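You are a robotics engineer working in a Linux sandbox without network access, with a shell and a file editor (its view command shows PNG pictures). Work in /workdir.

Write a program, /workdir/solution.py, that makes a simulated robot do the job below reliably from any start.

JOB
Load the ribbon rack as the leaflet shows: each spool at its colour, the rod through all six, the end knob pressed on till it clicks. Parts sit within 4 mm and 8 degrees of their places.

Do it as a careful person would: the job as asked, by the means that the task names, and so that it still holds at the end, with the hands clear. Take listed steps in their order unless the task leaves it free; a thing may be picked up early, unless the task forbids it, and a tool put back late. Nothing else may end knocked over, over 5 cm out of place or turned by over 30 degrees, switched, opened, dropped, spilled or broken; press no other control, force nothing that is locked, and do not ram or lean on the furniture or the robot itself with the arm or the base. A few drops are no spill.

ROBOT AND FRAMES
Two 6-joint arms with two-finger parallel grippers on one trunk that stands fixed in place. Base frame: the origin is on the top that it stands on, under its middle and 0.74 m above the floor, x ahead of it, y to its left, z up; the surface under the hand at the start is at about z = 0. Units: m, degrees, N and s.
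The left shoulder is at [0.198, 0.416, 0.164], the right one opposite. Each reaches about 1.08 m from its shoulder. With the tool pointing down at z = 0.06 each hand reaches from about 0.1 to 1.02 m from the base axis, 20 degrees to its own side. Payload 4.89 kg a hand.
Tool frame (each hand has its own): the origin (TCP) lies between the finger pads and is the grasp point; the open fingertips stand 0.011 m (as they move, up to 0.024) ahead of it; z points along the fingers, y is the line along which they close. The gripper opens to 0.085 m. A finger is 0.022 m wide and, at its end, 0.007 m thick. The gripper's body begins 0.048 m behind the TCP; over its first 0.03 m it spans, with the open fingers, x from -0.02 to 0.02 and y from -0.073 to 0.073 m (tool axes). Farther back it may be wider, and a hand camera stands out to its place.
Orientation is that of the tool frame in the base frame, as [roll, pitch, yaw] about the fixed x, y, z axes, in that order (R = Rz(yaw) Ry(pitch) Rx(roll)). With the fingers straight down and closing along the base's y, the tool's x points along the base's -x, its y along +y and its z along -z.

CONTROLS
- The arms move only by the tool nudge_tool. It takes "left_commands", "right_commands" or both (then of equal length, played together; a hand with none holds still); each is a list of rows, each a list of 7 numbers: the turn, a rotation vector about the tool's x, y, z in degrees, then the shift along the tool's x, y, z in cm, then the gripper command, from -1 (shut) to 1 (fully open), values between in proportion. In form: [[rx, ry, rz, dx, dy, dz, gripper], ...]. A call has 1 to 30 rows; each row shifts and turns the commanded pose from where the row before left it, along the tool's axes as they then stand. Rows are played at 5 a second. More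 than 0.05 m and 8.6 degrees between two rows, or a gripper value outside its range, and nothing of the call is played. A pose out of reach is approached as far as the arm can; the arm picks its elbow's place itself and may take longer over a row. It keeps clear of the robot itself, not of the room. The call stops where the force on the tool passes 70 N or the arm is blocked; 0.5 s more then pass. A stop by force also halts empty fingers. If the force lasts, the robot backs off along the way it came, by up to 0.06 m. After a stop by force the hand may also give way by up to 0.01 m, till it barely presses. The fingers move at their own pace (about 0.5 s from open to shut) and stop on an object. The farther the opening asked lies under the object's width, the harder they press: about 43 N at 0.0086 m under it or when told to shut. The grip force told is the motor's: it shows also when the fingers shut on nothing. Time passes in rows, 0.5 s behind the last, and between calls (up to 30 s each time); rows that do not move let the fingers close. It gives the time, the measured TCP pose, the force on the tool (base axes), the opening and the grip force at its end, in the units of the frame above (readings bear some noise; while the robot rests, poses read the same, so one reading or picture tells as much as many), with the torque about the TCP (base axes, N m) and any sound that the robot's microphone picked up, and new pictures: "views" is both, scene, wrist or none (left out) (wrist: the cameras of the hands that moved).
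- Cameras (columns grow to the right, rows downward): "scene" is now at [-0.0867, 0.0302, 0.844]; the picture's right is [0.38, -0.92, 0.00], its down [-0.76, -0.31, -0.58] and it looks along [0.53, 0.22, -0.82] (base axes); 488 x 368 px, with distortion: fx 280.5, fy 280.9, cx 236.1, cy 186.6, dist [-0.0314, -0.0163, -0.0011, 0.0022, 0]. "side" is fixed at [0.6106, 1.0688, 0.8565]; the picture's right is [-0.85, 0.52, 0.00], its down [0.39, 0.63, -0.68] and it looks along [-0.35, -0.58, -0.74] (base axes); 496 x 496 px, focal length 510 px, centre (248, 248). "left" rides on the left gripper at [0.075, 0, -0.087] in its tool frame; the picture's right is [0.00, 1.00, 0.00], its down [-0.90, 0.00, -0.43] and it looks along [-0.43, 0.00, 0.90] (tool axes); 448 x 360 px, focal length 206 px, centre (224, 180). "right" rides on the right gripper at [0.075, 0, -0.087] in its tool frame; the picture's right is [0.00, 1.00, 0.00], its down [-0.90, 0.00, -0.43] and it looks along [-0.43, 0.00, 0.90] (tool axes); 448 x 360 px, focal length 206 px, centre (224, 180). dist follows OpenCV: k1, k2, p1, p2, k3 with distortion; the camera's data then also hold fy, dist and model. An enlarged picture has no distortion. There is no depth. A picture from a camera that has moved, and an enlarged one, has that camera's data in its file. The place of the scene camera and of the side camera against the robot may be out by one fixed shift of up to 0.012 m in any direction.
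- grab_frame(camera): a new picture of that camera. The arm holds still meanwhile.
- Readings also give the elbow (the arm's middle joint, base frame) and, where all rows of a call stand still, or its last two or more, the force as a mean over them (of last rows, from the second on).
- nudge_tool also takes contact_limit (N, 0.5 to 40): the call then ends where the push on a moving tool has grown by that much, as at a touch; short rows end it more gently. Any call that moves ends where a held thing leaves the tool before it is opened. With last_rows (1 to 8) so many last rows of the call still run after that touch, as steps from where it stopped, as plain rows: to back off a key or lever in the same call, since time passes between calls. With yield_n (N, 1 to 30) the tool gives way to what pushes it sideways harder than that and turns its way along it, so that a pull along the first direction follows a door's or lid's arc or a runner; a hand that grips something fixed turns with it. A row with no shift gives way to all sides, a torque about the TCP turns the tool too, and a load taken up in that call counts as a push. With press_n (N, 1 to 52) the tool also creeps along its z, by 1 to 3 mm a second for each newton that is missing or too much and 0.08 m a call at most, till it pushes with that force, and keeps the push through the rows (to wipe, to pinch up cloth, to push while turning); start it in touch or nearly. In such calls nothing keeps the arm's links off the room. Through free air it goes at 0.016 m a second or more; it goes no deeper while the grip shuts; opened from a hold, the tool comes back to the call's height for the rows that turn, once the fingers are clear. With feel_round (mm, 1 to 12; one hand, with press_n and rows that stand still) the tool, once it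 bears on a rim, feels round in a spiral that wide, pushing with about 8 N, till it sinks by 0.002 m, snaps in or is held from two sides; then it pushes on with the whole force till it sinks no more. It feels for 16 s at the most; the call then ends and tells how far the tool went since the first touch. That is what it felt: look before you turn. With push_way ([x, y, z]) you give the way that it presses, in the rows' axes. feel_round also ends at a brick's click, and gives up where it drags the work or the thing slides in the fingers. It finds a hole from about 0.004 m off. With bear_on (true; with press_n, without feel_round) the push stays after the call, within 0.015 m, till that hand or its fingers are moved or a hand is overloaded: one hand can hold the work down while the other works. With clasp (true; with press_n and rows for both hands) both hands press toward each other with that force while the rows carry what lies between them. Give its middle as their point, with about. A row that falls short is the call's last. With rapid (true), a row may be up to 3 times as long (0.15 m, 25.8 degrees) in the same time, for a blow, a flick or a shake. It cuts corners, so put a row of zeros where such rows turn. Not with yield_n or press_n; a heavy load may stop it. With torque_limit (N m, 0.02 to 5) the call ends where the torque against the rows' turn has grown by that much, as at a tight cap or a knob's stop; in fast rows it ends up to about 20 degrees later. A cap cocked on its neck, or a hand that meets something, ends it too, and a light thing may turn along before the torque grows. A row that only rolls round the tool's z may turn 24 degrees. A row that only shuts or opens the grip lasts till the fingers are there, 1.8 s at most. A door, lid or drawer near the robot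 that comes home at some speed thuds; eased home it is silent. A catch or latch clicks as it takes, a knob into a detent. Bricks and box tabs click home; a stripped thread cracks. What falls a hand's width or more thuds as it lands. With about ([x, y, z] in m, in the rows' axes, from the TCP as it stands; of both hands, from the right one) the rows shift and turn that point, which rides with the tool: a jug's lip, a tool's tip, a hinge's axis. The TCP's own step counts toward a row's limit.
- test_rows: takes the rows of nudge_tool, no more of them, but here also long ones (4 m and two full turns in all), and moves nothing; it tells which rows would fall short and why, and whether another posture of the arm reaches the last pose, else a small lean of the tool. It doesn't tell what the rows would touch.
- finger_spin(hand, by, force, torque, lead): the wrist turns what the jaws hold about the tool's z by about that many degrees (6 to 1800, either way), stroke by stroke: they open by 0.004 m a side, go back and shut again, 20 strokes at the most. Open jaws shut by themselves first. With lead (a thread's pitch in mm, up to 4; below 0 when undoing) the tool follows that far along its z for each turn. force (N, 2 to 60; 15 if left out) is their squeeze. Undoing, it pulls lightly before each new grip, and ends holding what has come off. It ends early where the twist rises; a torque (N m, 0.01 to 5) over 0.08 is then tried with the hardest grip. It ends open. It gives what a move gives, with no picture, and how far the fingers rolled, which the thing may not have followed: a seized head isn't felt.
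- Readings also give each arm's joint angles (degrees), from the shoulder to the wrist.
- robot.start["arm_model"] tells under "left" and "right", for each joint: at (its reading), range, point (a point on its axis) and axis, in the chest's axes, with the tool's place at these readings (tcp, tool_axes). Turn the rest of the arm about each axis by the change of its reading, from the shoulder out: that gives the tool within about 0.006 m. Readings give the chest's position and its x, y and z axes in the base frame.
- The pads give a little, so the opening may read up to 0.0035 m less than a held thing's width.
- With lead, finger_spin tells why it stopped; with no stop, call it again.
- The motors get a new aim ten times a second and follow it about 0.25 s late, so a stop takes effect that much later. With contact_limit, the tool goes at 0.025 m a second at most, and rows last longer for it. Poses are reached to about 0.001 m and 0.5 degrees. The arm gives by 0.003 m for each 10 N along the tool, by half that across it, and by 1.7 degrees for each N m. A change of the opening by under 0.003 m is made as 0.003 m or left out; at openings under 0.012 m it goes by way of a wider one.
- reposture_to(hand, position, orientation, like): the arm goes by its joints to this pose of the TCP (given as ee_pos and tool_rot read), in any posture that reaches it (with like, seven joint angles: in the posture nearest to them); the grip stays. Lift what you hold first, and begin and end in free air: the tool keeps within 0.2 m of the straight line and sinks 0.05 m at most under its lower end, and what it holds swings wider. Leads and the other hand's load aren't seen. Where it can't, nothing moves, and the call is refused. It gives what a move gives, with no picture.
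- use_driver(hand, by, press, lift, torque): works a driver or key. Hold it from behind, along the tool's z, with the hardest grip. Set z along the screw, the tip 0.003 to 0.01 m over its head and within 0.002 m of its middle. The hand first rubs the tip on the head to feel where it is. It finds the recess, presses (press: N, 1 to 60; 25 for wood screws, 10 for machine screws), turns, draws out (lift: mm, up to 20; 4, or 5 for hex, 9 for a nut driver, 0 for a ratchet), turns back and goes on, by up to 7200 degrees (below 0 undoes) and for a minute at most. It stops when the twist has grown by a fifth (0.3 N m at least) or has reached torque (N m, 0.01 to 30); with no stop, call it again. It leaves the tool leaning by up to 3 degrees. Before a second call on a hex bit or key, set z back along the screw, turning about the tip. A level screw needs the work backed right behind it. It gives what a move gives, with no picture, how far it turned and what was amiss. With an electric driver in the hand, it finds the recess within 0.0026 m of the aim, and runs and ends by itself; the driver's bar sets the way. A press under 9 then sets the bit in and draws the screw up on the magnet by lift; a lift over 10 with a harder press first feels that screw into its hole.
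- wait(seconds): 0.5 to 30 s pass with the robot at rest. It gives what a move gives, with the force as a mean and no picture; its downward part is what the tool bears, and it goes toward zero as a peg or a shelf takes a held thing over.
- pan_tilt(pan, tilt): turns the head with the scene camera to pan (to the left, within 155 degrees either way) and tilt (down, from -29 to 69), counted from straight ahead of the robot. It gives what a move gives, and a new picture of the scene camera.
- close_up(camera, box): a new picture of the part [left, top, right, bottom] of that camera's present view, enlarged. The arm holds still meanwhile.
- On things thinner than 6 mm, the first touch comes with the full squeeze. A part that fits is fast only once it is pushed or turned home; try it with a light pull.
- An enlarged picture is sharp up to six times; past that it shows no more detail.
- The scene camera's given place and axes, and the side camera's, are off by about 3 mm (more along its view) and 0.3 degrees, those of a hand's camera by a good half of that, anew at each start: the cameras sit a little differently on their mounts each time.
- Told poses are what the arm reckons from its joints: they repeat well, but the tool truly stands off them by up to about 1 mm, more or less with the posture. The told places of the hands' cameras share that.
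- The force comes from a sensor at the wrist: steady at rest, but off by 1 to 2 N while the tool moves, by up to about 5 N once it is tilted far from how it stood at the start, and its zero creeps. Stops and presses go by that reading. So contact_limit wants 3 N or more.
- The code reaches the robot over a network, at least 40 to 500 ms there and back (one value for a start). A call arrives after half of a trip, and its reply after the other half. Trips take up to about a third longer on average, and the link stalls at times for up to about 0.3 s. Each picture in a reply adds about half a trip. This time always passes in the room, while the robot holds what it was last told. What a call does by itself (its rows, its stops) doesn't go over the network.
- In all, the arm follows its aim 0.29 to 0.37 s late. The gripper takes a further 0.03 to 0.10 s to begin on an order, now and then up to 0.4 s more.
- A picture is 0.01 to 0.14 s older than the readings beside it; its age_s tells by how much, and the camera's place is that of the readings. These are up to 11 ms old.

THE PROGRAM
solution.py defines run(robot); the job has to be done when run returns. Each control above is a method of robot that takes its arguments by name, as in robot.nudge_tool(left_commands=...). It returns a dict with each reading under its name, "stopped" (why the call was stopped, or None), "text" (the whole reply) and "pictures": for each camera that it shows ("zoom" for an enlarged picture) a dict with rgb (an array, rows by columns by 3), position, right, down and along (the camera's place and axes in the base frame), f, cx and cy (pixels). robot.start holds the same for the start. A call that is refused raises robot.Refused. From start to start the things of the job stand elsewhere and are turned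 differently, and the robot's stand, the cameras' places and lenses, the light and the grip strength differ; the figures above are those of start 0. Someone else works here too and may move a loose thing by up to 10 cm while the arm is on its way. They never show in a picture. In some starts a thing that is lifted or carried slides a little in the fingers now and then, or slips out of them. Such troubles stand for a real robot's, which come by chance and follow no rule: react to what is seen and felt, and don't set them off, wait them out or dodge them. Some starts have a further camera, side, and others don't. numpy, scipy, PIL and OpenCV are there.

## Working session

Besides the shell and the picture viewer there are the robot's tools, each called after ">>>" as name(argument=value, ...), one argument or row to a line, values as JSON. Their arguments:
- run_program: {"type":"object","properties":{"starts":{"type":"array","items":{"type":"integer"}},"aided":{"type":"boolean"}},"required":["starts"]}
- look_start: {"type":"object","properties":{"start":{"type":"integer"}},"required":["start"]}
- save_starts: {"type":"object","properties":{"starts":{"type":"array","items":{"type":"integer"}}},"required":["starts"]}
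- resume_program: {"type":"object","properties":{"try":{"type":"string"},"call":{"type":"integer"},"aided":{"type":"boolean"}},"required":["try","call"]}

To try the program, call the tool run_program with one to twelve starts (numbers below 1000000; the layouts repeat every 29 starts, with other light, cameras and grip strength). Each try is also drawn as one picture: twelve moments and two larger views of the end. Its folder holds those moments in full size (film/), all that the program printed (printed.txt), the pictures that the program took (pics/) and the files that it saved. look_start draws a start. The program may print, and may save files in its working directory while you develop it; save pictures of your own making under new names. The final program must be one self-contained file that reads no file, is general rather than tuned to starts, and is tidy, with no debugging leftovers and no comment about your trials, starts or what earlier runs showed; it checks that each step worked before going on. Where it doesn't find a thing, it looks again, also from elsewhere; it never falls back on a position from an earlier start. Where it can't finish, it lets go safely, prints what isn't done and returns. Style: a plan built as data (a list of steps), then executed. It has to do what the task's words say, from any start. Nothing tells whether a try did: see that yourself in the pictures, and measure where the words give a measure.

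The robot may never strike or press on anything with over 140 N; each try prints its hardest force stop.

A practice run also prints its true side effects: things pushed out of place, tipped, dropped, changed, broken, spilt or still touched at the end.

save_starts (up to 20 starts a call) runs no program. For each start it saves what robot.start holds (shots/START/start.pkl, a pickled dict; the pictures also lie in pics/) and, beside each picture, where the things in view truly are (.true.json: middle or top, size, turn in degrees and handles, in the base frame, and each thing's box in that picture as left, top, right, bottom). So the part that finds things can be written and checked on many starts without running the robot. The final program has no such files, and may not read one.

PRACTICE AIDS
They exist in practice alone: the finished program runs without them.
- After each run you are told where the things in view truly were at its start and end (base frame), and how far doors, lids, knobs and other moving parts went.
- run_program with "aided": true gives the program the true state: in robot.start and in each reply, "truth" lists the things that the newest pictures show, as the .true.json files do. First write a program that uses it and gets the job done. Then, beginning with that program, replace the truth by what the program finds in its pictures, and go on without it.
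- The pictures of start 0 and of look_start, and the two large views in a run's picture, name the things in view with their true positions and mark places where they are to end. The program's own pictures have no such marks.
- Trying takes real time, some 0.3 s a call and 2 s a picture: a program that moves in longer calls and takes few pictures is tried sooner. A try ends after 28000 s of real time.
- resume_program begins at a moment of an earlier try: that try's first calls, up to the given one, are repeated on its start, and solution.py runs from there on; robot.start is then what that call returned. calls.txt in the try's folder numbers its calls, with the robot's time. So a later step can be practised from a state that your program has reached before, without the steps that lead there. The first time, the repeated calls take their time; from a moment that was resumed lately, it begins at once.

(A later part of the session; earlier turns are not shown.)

>>> run_program(
  starts=[155,156,157,158,159,160,161,162,163,164],
)

```text
start 155: the program ran to its end; ended at 632 s after 417 calls; force stops 0; side effects: none; picture: runs/052_start155/film.png
truly, at the start (base frame, m): ribbon rack middle [0.31, 0.396, 0.04], turned -9.0 degrees; red ribbon spool middle [0.252, -0.005, 0.022], turned -126.0 degrees; orange ribbon spool middle [0.332, 0.556, 0.022], turned -75.0 degrees; yellow ribbon spool middle [0.205, 0.209, 0.022], turned -59.0 degrees; green ribbon spool middle [0.263, 0.671, 0.022], turned 83.0 degrees; blue ribbon spool middle [0.419, 0.643, 0.022], turned -159.0 degrees; purple ribbon spool middle [0.236, 0.561, 0.022], turned -48.0 degrees; spool rod middle [0.438, 0.122, 0.03], turned -180.0 degrees; rod end knob middle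 [0.437, 0.523, 0.02], turned -142.0 degrees; storage label middle [0.267, 0.825, 0.075], turned -90.0 degrees; label feeder middle [0.293, 0.825, 0.038], turned -90.0 degrees; washing soda box middle [0.317, 0.965, 0.018], turned 3.0 degrees; rod rest middle [0.437, 0.124, 0.02], turned -90.0 degrees; polishing cloth middle [0.285, -0.185, 0.019], its own corners [[0.326, -0.287, 0.002], [0.292, -0.167, 0.001], [0.291, -0.086, 0.001], [0.172, -0.256, 0.001]], 35% lying open; liner box middle [0.317, 1.05, 0.02], turned -2.0 degrees
truly, at the end (base frame, m): ribbon rack middle [0.347, 0.344, 0.04], turned -91.0 degrees; red ribbon spool middle [0.355, 0.424, 0.051], turned -1.0 degrees; orange ribbon spool middle [0.354, 0.392, 0.051], turned -1.0 degrees; yellow ribbon spool middle [0.353, 0.36, 0.051], turned 179.0 degrees; green ribbon spool middle [0.353, 0.328, 0.051], turned -1.0 degrees; blue ribbon spool middle [0.352, 0.296, 0.051], turned 179.0 degrees; purple ribbon spool middle [0.351, 0.264, 0.051], turned 179.0 degrees; spool rod middle [0.353, 0.339, 0.053], turned 179.0 degrees; rod end knob middle [0.355, 0.462, 0.053], turned -1.0 degrees; ribbon rack leaflet middle [0.611, 0.324, 0.142], turned -90.0 degrees; grey work board middle [0.452, 0.324, 0.005], turned -90.0 degrees; polishing cloth middle [0.285, -0.185, 0.019], its own corners [[0.326, -0.287, 0.002], [0.292, -0.167, 0.001], [0.291, -0.086, 0.001], [0.172, -0.256, 0.001]], 35% lying open; rod rest middle [0.437, 0.124, 0.02], turned -90.0 degrees
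Could not stand the rack where both ends can be reached: the left hand touched something on its way in.
The rack is loaded and the knob has clicked.

start 156: the program ran to its end; ended at 616 s after 405 calls; force stops 0; side effects: none; picture: runs/052_start156/film.png
truly, at the start (base frame, m): ribbon rack middle [0.388, 0.373, 0.04], turned 28.0 degrees; red ribbon spool middle [0.202, -0.004, 0.02], turned -28.0 degrees; orange ribbon spool middle [0.363, 0.538, 0.022], turned 140.0 degrees; yellow ribbon spool middle [0.231, 0.119, 0.022], turned 33.0 degrees; green ribbon spool middle [0.292, 0.66, 0.022], turned -90.0 degrees; blue ribbon spool middle [0.409, 0.698, 0.022], turned 20.0 degrees; purple ribbon spool middle [0.206, 0.633, 0.021], turned -94.0 degrees; spool rod middle [0.458, 0.138, 0.03], turned 180.0 degrees; rod end knob middle [0.449, 0.5, 0.02], turned -122.0 degrees; rod rest middle [0.457, 0.14, 0.02], turned -90.0 degrees; grey work board middle [0.472, 0.34, 0.005], turned -90.0 degrees; ribbon rack leaflet middle [0.631, 0.34, 0.142], turned -90.0 degrees; polishing cloth middle [0.285, -0.185, 0.019], its own corners [[0.326, -0.287, 0.002], [0.292, -0.167, 0.001], [0.291, -0.086, 0.001], [0.172, -0.256, 0.001]], 35% lying open; storage label middle [0.267, 0.825, 0.075], turned -90.0 degrees; label feeder middle [0.293, 0.825, 0.038], turned -90.0 degrees
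truly, at the end (base frame, m): ribbon rack middle [0.363, 0.344, 0.04], turned -91.0 degrees; red ribbon spool middle [0.37, 0.426, 0.051], turned -1.0 degrees; orange ribbon spool middle [0.369, 0.394, 0.051], turned 179.0 degrees; yellow ribbon spool middle [0.369, 0.362, 0.051], turned 179.0 degrees; green ribbon spool middle [0.368, 0.329, 0.051], turned 179.0 degrees; blue ribbon spool middle [0.368, 0.297, 0.051], turned -1.0 degrees; purple ribbon spool middle [0.367, 0.266, 0.051], turned 179.0 degrees; spool rod middle [0.368, 0.34, 0.053], turned 179.0 degrees; rod end knob middle [0.37, 0.463, 0.053], turned -1.0 degrees; ribbon rack leaflet middle [0.631, 0.34, 0.142], turned -90.0 degrees; grey work board middle [0.472, 0.34, 0.005], turned -90.0 degrees; polishing cloth middle [0.285, -0.185, 0.019], its own corners [[0.326, -0.287, 0.002], [0.292, -0.167, 0.001], [0.291, -0.086, 0.001], [0.172, -0.256, 0.001]], 35% lying open; rod rest middle [0.457, 0.14, 0.02], turned -90.0 degrees
The rack is loaded and the knob has clicked.

start 157: the program ran to its end; ended at 598 s after 410 calls; force stops 0; side effects: none; picture: runs/052_start157/film.png
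truly, at the start (base frame, m): ribbon rack middle [0.346, 0.36, 0.04], turned -90.0 degrees; red ribbon spool middle [0.313, -0.033, 0.022], turned -104.0 degrees; orange ribbon spool middle [0.39, 0.612, 0.022], turned -176.0 degrees; yellow ribbon spool middle [0.247, 0.1, 0.022], turned -155.0 degrees; green ribbon spool middle [0.3, 0.702, 0.022], turned -175.0 degrees; blue ribbon spool middle [0.398, 0.729, 0.022], turned -87.0 degrees; purple ribbon spool middle [0.278, 0.604, 0.022], turned -116.0 degrees; spool rod middle [0.458, 0.138, 0.03], turned 180.0 degrees; rod end knob middle [0.481, 0.529, 0.02], turned 43.0 degrees; ribbon rack leaflet middle [0.631, 0.34, 0.142], turned -90.0 degrees; grey work board middle [0.472, 0.34, 0.005], turned -90.0 degrees; rod rest middle [0.457, 0.14, 0.02], turned -90.0 degrees; polishing cloth middle [0.285, -0.185, 0.019], its own corners [[0.326, -0.287, 0.002], [0.292, -0.167, 0.001], [0.291, -0.086, 0.001], [0.172, -0.256, 0.001]], 35% lying open; storage label middle [0.267, 0.825, 0.075], turned -90.0 degrees; label feeder middle [0.293, 0.825, 0.038], turned -90.0 degrees
truly, at the end (base frame, m): ribbon rack middle [0.346, 0.363, 0.04], turned -90.0 degrees; red ribbon spool middle [0.352, 0.444, 0.051], turned -180.0 degrees; orange ribbon spool middle [0.352, 0.412, 0.051], turned 180.0 degrees; yellow ribbon spool middle [0.352, 0.38, 0.051], turned 180.0 degrees; green ribbon spool middle [0.352, 0.349, 0.051], turned 180.0 degrees; blue ribbon spool middle [0.352, 0.317, 0.051], turned 180.0 degrees; purple ribbon spool middle [0.352, 0.285, 0.051], turned 180.0 degrees; spool rod middle [0.352, 0.359, 0.053], turned 180.0 degrees; rod end knob middle [0.352, 0.482, 0.053], turned 180.0 degrees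; ribbon rack leaflet middle [0.631, 0.34, 0.142], turned -90.0 degrees; grey work board middle [0.472, 0.34, 0.005], turned -90.0 degrees; polishing cloth middle [0.285, -0.185, 0.019], its own corners [[0.326, -0.287, 0.002], [0.292, -0.167, 0.001], [0.291, -0.086, 0.001], [0.172, -0.256, 0.001]], 35% lying open; rod rest middle [0.458, 0.14, 0.02], turned -90.0 degrees
Could not put the yellow spool at its dot: the yellow spool has slipped out of the fingers.
The rack is loaded and the knob has clicked.

start 158: the program ran to its end; ended at 614 s after 383 calls; force stops 0; side effects: none; picture: runs/052_start158/film.png
truly, at the start (base frame, m): ribbon rack middle [0.388, 0.419, 0.04], turned 29.0 degrees; red ribbon spool middle [0.307, -0.006, 0.022], turned -146.0 degrees; orange ribbon spool middle [0.382, 0.56, 0.022], turned -90.0 degrees; yellow ribbon spool middle [0.321, 0.083, 0.022], turned -115.0 degrees; green ribbon spool middle [0.204, 0.638, 0.02], turned -123.0 degrees; blue ribbon spool middle [0.385, 0.692, 0.022], turned 71.0 degrees; purple ribbon spool middle [0.292, 0.56, 0.022], turned -90.0 degrees; spool rod middle [0.458, 0.138, 0.03], turned 180.0 degrees; rod end knob middle [0.491, 0.571, 0.02], turned 90.0 degrees; storage label middle [0.267, 0.825, 0.075], turned -90.0 degrees; label feeder middle [0.293, 0.825, 0.038], turned -90.0 degrees; washing soda box middle [0.317, 0.965, 0.018], turned 3.0 degrees; liner box middle [0.317, 1.05, 0.02], turned -2.0 degrees; rod rest middle [0.457, 0.14, 0.02], turned -90.0 degrees; polishing cloth middle [0.285, -0.185, 0.019], its own corners [[0.326, -0.287, 0.002], [0.292, -0.167, 0.001], [0.291, -0.086, 0.001], [0.172, -0.256, 0.001]], 35% lying open; carton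 leaflet middle [0.516, 1.14, 0.133], turned -90.0 degrees
truly, at the end (base frame, m): ribbon rack middle [0.363, 0.359, 0.04], turned -90.0 degrees; red ribbon spool middle [0.369, 0.44, 0.051], turned 180.0 degrees; orange ribbon spool middle [0.369, 0.408, 0.051], turned 0.0 degrees; yellow ribbon spool middle [0.369, 0.376, 0.051], turned 0.0 degrees; green ribbon spool middle [0.369, 0.344, 0.051], turned 180.0 degrees; blue ribbon spool middle [0.369, 0.312, 0.051], turned 0.0 degrees; purple ribbon spool middle [0.369, 0.279, 0.051], turned 180.0 degrees; spool rod middle [0.369, 0.354, 0.053], turned 180.0 degrees; rod end knob middle [0.369, 0.477, 0.053], turned 180.0 degrees; ribbon rack leaflet middle [0.631, 0.34, 0.142], turned -90.0 degrees; grey work board middle [0.472, 0.34, 0.005], turned -90.0 degrees; polishing cloth middle [0.285, -0.185, 0.019], its own corners [[0.326, -0.287, 0.002], [0.292, -0.167, 0.001], [0.291, -0.086, 0.001], [0.172, -0.256, 0.001]], 35% lying open; rod rest middle [0.457, 0.14, 0.02], turned -90.0 degrees
The rack is loaded and the knob has clicked.

start 159: the program ran to its end; ended at 661 s after 444 calls; force stops 0; side effects: none; picture: runs/052_start159/film.png
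truly, at the start (base frame, m): ribbon rack middle [0.35, 0.373, 0.04], turned 160.0 degrees; red ribbon spool middle [0.227, 0.028, 0.022], turned -4.0 degrees; orange ribbon spool middle [0.388, 0.509, 0.022], turned 72.0 degrees; yellow ribbon spool middle [0.313, 0.078, 0.022], turned 116.0 degrees; green ribbon spool middle [0.22, 0.653, 0.022], turned -55.0 degrees; blue ribbon spool middle [0.403, 0.699, 0.022], turned -122.0 degrees; purple ribbon spool middle [0.285, 0.56, 0.022], turned 167.0 degrees; spool rod middle [0.45, 0.109, 0.03], turned -180.0 degrees; rod end knob middle [0.449, 0.58, 0.02], turned -105.0 degrees; storage label middle [0.267, 0.825, 0.075], turned -90.0 degrees; label feeder middle [0.293, 0.825, 0.038], turned -90.0 degrees; rod rest middle [0.45, 0.111, 0.02], turned -90.0 degrees; washing soda box middle [0.317, 0.965, 0.018], turned 3.0 degrees; polishing cloth middle [0.285, -0.185, 0.019], its own corners [[0.326, -0.287, 0.002], [0.292, -0.167, 0.001], [0.291, -0.086, 0.001], [0.172, -0.256, 0.001]], 35% lying open; liner box middle [0.317, 1.05, 0.02], turned -2.0 degrees; ribbon rack leaflet middle [0.622, 0.312, 0.142], turned -90.0 degrees
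truly, at the end (base frame, m): ribbon rack middle [0.369, 0.296, 0.04], turned -101.0 degrees; red ribbon spool middle [0.391, 0.373, 0.051], turned -11.0 degrees; orange ribbon spool middle [0.385, 0.342, 0.051], turned -11.0 degrees; yellow ribbon spool middle [0.379, 0.311, 0.051], turned 169.0 degrees; green ribbon spool middle [0.372, 0.279, 0.051], turned 169.0 degrees; blue ribbon spool middle [0.366, 0.248, 0.051], turned 169.0 degrees; purple ribbon spool middle [0.36, 0.217, 0.051], turned -11.0 degrees; spool rod middle [0.374, 0.29, 0.053], turned 169.0 degrees; rod end knob middle [0.398, 0.41, 0.053], turned 169.0 degrees; ribbon rack leaflet middle [0.622, 0.312, 0.142], turned -90.0 degrees; grey work board middle [0.464, 0.311, 0.005], turned -90.0 degrees; rod rest middle [0.45, 0.111, 0.02], turned -90.0 degrees; polishing cloth middle [0.285, -0.185, 0.019], its own corners [[0.326, -0.287, 0.002], [0.292, -0.167, 0.001], [0.291, -0.086, 0.001], [0.172, -0.256, 0.001]], 35% lying open
Could not put the orange spool at its dot: the left hand was stopped on its way: stopped in row 17 (left hand): the held thing left the tool; the commanded pose is now the measured one.
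Could not put the green spool at its dot: the green spool has slipped out of the fingers.
The rack is loaded and the knob has clicked.

start 160: the program ran to its end; ended at 633 s after 438 calls; force stops 0; side effects: none; picture: runs/052_start160/film.png
truly, at the start (base frame, m): ribbon rack middle [0.363, 0.376, 0.04], turned 149.0 degrees; red ribbon spool middle [0.239, -0.014, 0.022], turned 124.0 degrees; orange ribbon spool middle [0.385, 0.528, 0.022], turned 157.0 degrees; yellow ribbon spool middle [0.195, 0.183, 0.019], turned 105.0 degrees; green ribbon spool middle [0.26, 0.646, 0.022], turned -95.0 degrees; blue ribbon spool middle [0.426, 0.717, 0.022], turned 92.0 degrees; purple ribbon spool middle [0.284, 0.561, 0.022], turned -90.0 degrees; spool rod middle [0.453, 0.139, 0.03], turned -180.0 degrees; rod end knob middle [0.447, 0.523, 0.02], turned 175.0 degrees; storage label middle [0.267, 0.825, 0.075], turned -90.0 degrees; label feeder middle [0.293, 0.825, 0.038], turned -90.0 degrees; washing soda box middle [0.317, 0.965, 0.018], turned 3.0 degrees; rod rest middle [0.452, 0.142, 0.02], turned -90.0 degrees; liner box middle [0.317, 1.05, 0.02], turned -2.0 degrees; carton leaflet middle [0.516, 1.14, 0.133], turned -90.0 degrees; ribbon rack leaflet middle [0.625, 0.343, 0.142], turned -90.0 degrees
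truly, at the end (base frame, m): ribbon rack middle [0.372, 0.331, 0.04], turned -102.0 degrees; red ribbon spool middle [0.395, 0.409, 0.051], turned 168.0 degrees; orange ribbon spool middle [0.388, 0.378, 0.051], turned 168.0 degrees; yellow ribbon spool middle [0.381, 0.346, 0.051], turned 168.0 degrees; green ribbon spool middle [0.374, 0.315, 0.051], turned 168.0 degrees; blue ribbon spool middle [0.368, 0.284, 0.051], turned -12.0 degrees; purple ribbon spool middle [0.361, 0.252, 0.051], turned 168.0 degrees; spool rod middle [0.377, 0.326, 0.053], turned 168.0 degrees; rod end knob middle [0.402, 0.446, 0.053], turned -12.0 degrees; ribbon rack leaflet middle [0.625, 0.343, 0.142], turned -90.0 degrees; grey work board middle [0.466, 0.342, 0.005], turned -90.0 degrees; polishing cloth middle [0.285, -0.185, 0.019], its own corners [[0.326, -0.287, 0.002], [0.292, -0.167, 0.001], [0.291, -0.086, 0.001], [0.172, -0.256, 0.001]], 35% lying open; rod rest middle [0.452, 0.142, 0.02], turned -90.0 degrees
Could not put the yellow spool at its dot: the left fingers shut to 0 mm, not to 56 mm.
The rack is loaded and the knob has clicked.

start 161: the program ran to its end; ended at 742 s after 388 calls; force stops 0; side effects: none; picture: runs/052_start161/film.png
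truly, at the start (base frame, m): ribbon rack middle [0.375, 0.352, 0.04], turned -20.0 degrees; red ribbon spool middle [0.198, -0.011, 0.022], turned 8.0 degrees; orange ribbon spool middle [0.371, 0.483, 0.022], turned -164.0 degrees; yellow ribbon spool middle [0.174, 0.167, 0.019], turned -62.0 degrees; green ribbon spool middle [0.22, 0.649, 0.022], turned -108.0 degrees; blue ribbon spool middle [0.343, 0.657, 0.022], turned 146.0 degrees; purple ribbon spool middle [0.274, 0.512, 0.022], turned -96.0 degrees; spool rod middle [0.437, 0.125, 0.03], turned 179.0 degrees; rod end knob middle [0.469, 0.545, 0.02], turned 95.0 degrees; storage label middle [0.267, 0.825, 0.075], turned -90.0 degrees; label feeder middle [0.293, 0.825, 0.038], turned -90.0 degrees; washing soda box middle [0.317, 0.965, 0.018], turned 3.0 degrees; liner box middle [0.317, 1.05, 0.02], turned -2.0 degrees; rod rest middle [0.436, 0.128, 0.02], turned -91.0 degrees; ribbon rack leaflet middle [0.614, 0.324, 0.142], turned -91.0 degrees; grey work board middle [0.455, 0.328, 0.005], turned -91.0 degrees
truly, at the end (base frame, m): ribbon rack middle [0.363, 0.304, 0.04], turned -103.0 degrees; red ribbon spool middle [0.387, 0.381, 0.051], turned -13.0 degrees; orange ribbon spool middle [0.38, 0.35, 0.051], turned 167.0 degrees; yellow ribbon spool middle [0.373, 0.319, 0.051], turned -13.0 degrees; green ribbon spool middle [0.366, 0.288, 0.051], turned 167.0 degrees; blue ribbon spool middle [0.359, 0.256, 0.051], turned 167.0 degrees; purple ribbon spool middle [0.351, 0.224, 0.051], turned 167.0 degrees; spool rod middle [0.368, 0.298, 0.053], turned 167.0 degrees; rod end knob middle [0.395, 0.418, 0.053], turned 167.0 degrees; ribbon rack leaflet middle [0.614, 0.324, 0.142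], turned -91.0 degrees; grey work board middle [0.455, 0.328, 0.005], turned -91.0 degrees; polishing cloth middle [0.285, -0.185, 0.019], its own corners [[0.326, -0.287, 0.002], [0.292, -0.167, 0.001], [0.291, -0.086, 0.001], [0.172, -0.256, 0.001]], 35% lying open; rod rest middle [0.437, 0.128, 0.02], turned -91.0 degrees
The rack is loaded and the knob has clicked.

start 162: the program ran to its end; ended at 668 s after 430 calls; force stops 0; side effects: none; picture: runs/052_start162/film.png
truly, at the start (base frame, m): ribbon rack middle [0.393, 0.373, 0.04], turned 167.0 degrees; red ribbon spool middle [0.306, -0.032, 0.022], turned -141.0 degrees; orange ribbon spool middle [0.426, 0.581, 0.022], turned 22.0 degrees; yellow ribbon spool middle [0.213, 0.167, 0.022], turned -124.0 degrees; green ribbon spool middle [0.263, 0.638, 0.022], turned -93.0 degrees; blue ribbon spool middle [0.372, 0.7, 0.022], turned -29.0 degrees; purple ribbon spool middle [0.269, 0.546, 0.022], turned 52.0 degrees; spool rod middle [0.458, 0.138, 0.03], turned 180.0 degrees; rod end knob middle [0.449, 0.468, 0.02], turned -94.0 degrees; rod rest middle [0.457, 0.14, 0.02], turned -90.0 degrees; ribbon rack leaflet middle [0.631, 0.34, 0.142], turned -90.0 degrees; polishing cloth middle [0.285, -0.185, 0.019], its own corners [[0.326, -0.287, 0.002], [0.292, -0.167, 0.001], [0.291, -0.086, 0.001], [0.172, -0.256, 0.001]], 35% lying open; grey work board middle [0.472, 0.34, 0.005], turned -90.0 degrees
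truly, at the end (base frame, m): ribbon rack middle [0.347, 0.343, 0.04], turned -91.0 degrees; red ribbon spool middle [0.355, 0.424, 0.051], turned 179.0 degrees; orange ribbon spool middle [0.354, 0.392, 0.051], turned -1.0 degrees; yellow ribbon spool middle [0.353, 0.36, 0.051], turned -1.0 degrees; green ribbon spool middle [0.353, 0.328, 0.051], turned 179.0 degrees; blue ribbon spool middle [0.352, 0.296, 0.051], turned -1.0 degrees; purple ribbon spool middle [0.352, 0.263, 0.051], turned -1.0 degrees; spool rod middle [0.353, 0.339, 0.053], turned 179.0 degrees; rod end knob middle [0.355, 0.461, 0.053], turned 179.0 degrees; ribbon rack leaflet middle [0.631, 0.34, 0.142], turned -90.0 degrees; grey work board middle [0.472, 0.34, 0.005], turned -90.0 degrees; polishing cloth middle [0.285, -0.185, 0.019], its own corners [[0.326, -0.287, 0.002], [0.292, -0.167, 0.001], [0.291, -0.086, 0.001], [0.172, -0.256, 0.001]], 35% lying open; rod rest middle [0.457, 0.14, 0.02], turned -90.0 degrees
Could not put the green spool at its dot: the green spool has slipped out of the fingers.
The rack is loaded and the knob has clicked.

start 163: the program ran to its end; ended at 673 s after 419 calls; force stops 0; side effects: none; picture: runs/052_start163/film.png
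truly, at the start (base frame, m): ribbon rack middle [0.276, 0.374, 0.04], turned 2.0 degrees; red ribbon spool middle [0.208, 0.017, 0.022], turned -111.0 degrees; orange ribbon spool middle [0.372, 0.472, 0.022], turned 85.0 degrees; yellow ribbon spool middle [0.21, 0.222, 0.022], turned -48.0 degrees; green ribbon spool middle [0.217, 0.653, 0.022], turned -87.0 degrees; blue ribbon spool middle [0.33, 0.68, 0.022], turned -51.0 degrees; purple ribbon spool middle [0.226, 0.471, 0.022], turned 104.0 degrees; spool rod middle [0.407, 0.139, 0.03], turned -177.0 degrees; rod end knob middle [0.383, 0.598, 0.02], turned 12.0 degrees; storage label middle [0.267, 0.825, 0.075], turned -90.0 degrees; label feeder middle [0.293, 0.825, 0.038], turned -90.0 degrees; washing soda box middle [0.317, 0.965, 0.018], turned 3.0 degrees; rod rest middle [0.406, 0.141, 0.02], turned -87.0 degrees; liner box middle [0.317, 1.05, 0.02], turned -2.0 degrees; polishing cloth middle [0.285, -0.185, 0.019], its own corners [[0.326, -0.287, 0.002], [0.292, -0.167, 0.001], [0.291, -0.086, 0.001], [0.172, -0.256, 0.001]], 35% lying open; ribbon rack leaflet middle [0.57, 0.349, 0.142], turned -87.0 degrees
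truly, at the end (base frame, m): ribbon rack middle [0.331, 0.316, 0.04], turned -99.0 degrees; red ribbon spool middle [0.35, 0.394, 0.051], turned -9.0 degrees; orange ribbon spool middle [0.345, 0.363, 0.051], turned 171.0 degrees; yellow ribbon spool middle [0.34, 0.331, 0.051], turned 171.0 degrees; green ribbon spool middle [0.335, 0.299, 0.051], turned 171.0 degrees; blue ribbon spool middle [0.33, 0.268, 0.051], turned 171.0 degrees; purple ribbon spool middle [0.325, 0.236, 0.051], turned -9.0 degrees; spool rod middle [0.336, 0.31, 0.053], turned 171.0 degrees; rod end knob middle [0.355, 0.431, 0.053], turned 171.0 degrees; ribbon rack leaflet middle [0.57, 0.349, 0.142], turned -87.0 degrees; grey work board middle [0.412, 0.342, 0.005], turned -87.0 degrees; rod rest middle [0.406, 0.141, 0.02], turned -87.0 degrees; polishing cloth middle [0.285, -0.185, 0.019], its own corners [[0.326, -0.287, 0.002], [0.292, -0.167, 0.001], [0.291, -0.086, 0.001], [0.172, -0.256, 0.001]], 35% lying open
Could not put the yellow spool at its dot: the yellow spool has slipped out of the fingers.
The rack is loaded and the knob has clicked.

start 164: the program ran to its end; ended at 580 s after 379 calls; force stops 0; side effects: none; picture: runs/052_start164/film.png
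truly, at the start (base frame, m): ribbon rack middle [0.352, 0.339, 0.04], turned -104.0 degrees; red ribbon spool middle [0.337, -0.033, 0.022], turned 85.0 degrees; orange ribbon spool middle [0.384, 0.53, 0.022], turned 68.0 degrees; yellow ribbon spool middle [0.199, 0.105, 0.019], turned -128.0 degrees; green ribbon spool middle [0.196, 0.655, 0.019], turned -68.0 degrees; blue ribbon spool middle [0.363, 0.61, 0.022], turned 6.0 degrees; purple ribbon spool middle [0.292, 0.56, 0.022], turned -90.0 degrees; spool rod middle [0.458, 0.138, 0.03], turned 180.0 degrees; rod end knob middle [0.446, 0.519, 0.02], turned 178.0 degrees; storage label middle [0.267, 0.825, 0.075], turned -90.0 degrees; label feeder middle [0.293, 0.825, 0.038], turned -90.0 degrees; washing soda box middle [0.317, 0.965, 0.018], turned 3.0 degrees; rod rest middle [0.457, 0.14, 0.02], turned -90.0 degrees; liner box middle [0.317, 1.05, 0.02], turned -2.0 degrees; polishing cloth middle [0.285, -0.185, 0.019], its own corners [[0.326, -0.287, 0.002], [0.292, -0.167, 0.001], [0.291, -0.086, 0.001], [0.172, -0.256, 0.001]], 35% lying open
truly, at the end (base frame, m): ribbon rack middle [0.353, 0.342, 0.04], turned -104.0 degrees; red ribbon spool middle [0.378, 0.419, 0.051], turned -14.0 degrees; orange ribbon spool middle [0.37, 0.388, 0.051], turned 166.0 degrees; yellow ribbon spool middle [0.363, 0.357, 0.051], turned -14.0 degrees; green ribbon spool middle [0.355, 0.326, 0.051], turned 166.0 degrees; blue ribbon spool middle [0.347, 0.294, 0.051], turned 166.0 degrees; purple ribbon spool middle [0.339, 0.263, 0.051], turned 166.0 degrees; spool rod middle [0.357, 0.337, 0.053], turned 166.0 degrees; rod end knob middle [0.387, 0.455, 0.053], turned -14.0 degrees; ribbon rack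 leaflet middle [0.631, 0.34, 0.142], turned -90.0 degrees; grey work board middle [0.472, 0.34, 0.005], turned -90.0 degrees; polishing cloth middle [0.285, -0.185, 0.019], its own corners [[0.326, -0.287, 0.002], [0.292, -0.167, 0.001], [0.291, -0.086, 0.001], [0.172, -0.256, 0.001]], 35% lying open; rod rest middle [0.457, 0.14, 0.02], turned -90.0 degrees
The rack is loaded and the knob has clicked.
```

```bash
cd /workdir && grep -E "BARRED|out of reach|leant" runs/052_*/log.txt | cut -c1-330; grep -B9 -A3 "TROUBLE" runs/052_start155/log.txt | cut -c1-220; grep -A40 TROUBLE runs/052_start155/log.txt | grep -E "locate rack|fit " | head -3 | cut -c1-200; echo; grep -B9 -A1 "TROUBLE" runs/052_start160/log.txt | cut -c1-220; grep -A40 TROUBLE runs/052_start160/log.txt | grep "locate yellow" | head -2
```

```text
    locate blue: [420.9, 643.8, 21.9] z[0.021, 0.011, -1.0] yaw -0.0 
    locate purple: [236.9, 561.3, 22.2] z[-0.003, 0.012, -1.0] yaw 0.0 
== stand the rack where both ends can be reached (call 60, cpu 3)
  #61 t=82.2   left x1 at [320.1, 524.6, 352.6] miss [0.0, -0.1, -0.1] 0.21deg F [0.0, -0.5, -0.4] w 76.4  
  #63 t=84.6   left x8 at [316.3, 401.4, 130.7] miss [-0.2, -0.1, 0.2] 0.10deg F [0.6, -0.6, 0.7] w 76.4  
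  #64 t=None close_up {'camera': 'left', 'box': [69, 84, 296, 266]}   
    locate rack: [311.5, 401.5, 9.0] z[0.0, 0.0, 1.0] yaw -9.5 
  #65 t=86.7  {'cl': 5.0} left x6 at [315.7, 401.2, 104.8] miss [-0.7, 0.5, -0.7] 0.08deg F [0.4, 0.2, 0.8] w 76.4  
  #66 t=89.7  {'cl': 5.0} left x12 at [316.3, 401.3, 54.5] miss [-0.1, 0.6, 9.0] 0.11deg F [0.5, -1.7, 1.4] w 76.4 STOP touch 
!! TROUBLE the left hand touched something on its way in
== let go (call 66, cpu 5)
  #67 t=91.2 wait {'seconds': 1.0}   
  #68 t=94.9  {'cl': 15.0} left x15 at [316.3, 400.9, 124.0] miss [-0.1, 0.2, -0.5] 0.08deg F [0.7, -0.3, 0.1] w 76.4  
    locate rack: [382.0, 408.3, 9.0] z[0.0, 0.0, 1.0] yaw -9.4 
    fit [383.1, 408.2, 9.0] z[0.0, 0.0, 1.0] yaw -9.5 moved [1.1, -0.1, 0.0] found [1.0, 1.0, 1.0, 1.0, 1.0, 1.0]
    fit [303.7, 421.5, 50.6] z[0.986, -0.166, 0.0] yaw -9.5 moved [0.0, 0.0, 0.0] found [0.0]

  #144 t=204.3   left x3 at [385.5, 371.4, 135.8] miss [0.4, -0.0, 0.2] 0.21deg F [-0.5, 0.4, -0.1] w 68.0  
== put the yellow spool at its dot (call 144, cpu 9)
  #145 t=206.4   left x1 at [385.6, 371.4, 135.8] miss [0.5, -0.0, 0.2] 0.28deg F [-0.2, 0.2, -0.2] w 76.0  
  #147 t=211.4   left x21 at [199.9, 179.0, 116.4] miss [0.7, 0.8, 0.2] 0.39deg F [2.4, 1.1, 1.1] w 76.0  
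  #148 t=None close_up {'camera': 'left', 'box': [148, 189, 275, 291]}   
    locate yellow: [194.8, 183.2, 20.1] z[0.238, 0.002, -0.971] yaw -0.0 
  #149 t=213.2  {'cl': 5.0} left x5 at [200.5, 176.8, 93.1] miss [0.4, -0.4, 0.5] 0.16deg F [2.1, 0.5, 1.2] w 76.0  
  #150 t=216.3  {'cl': 5.0} left x12 at [200.4, 176.8, 32.9] miss [0.3, -0.4, 0.3] 0.12deg F [2.1, 0.9, 1.5] w 76.0  
  #151 t=217.8   left x1 at [200.4, 176.8, 32.8] miss [0.3, -0.4, 0.2] 0.12deg F [2.0, 1.0, 1.5] w 0.0  
!! TROUBLE the left fingers shut to 0 mm, not to 56 mm
== let go (call 151, cpu 10)
    locate yellow: None 
```

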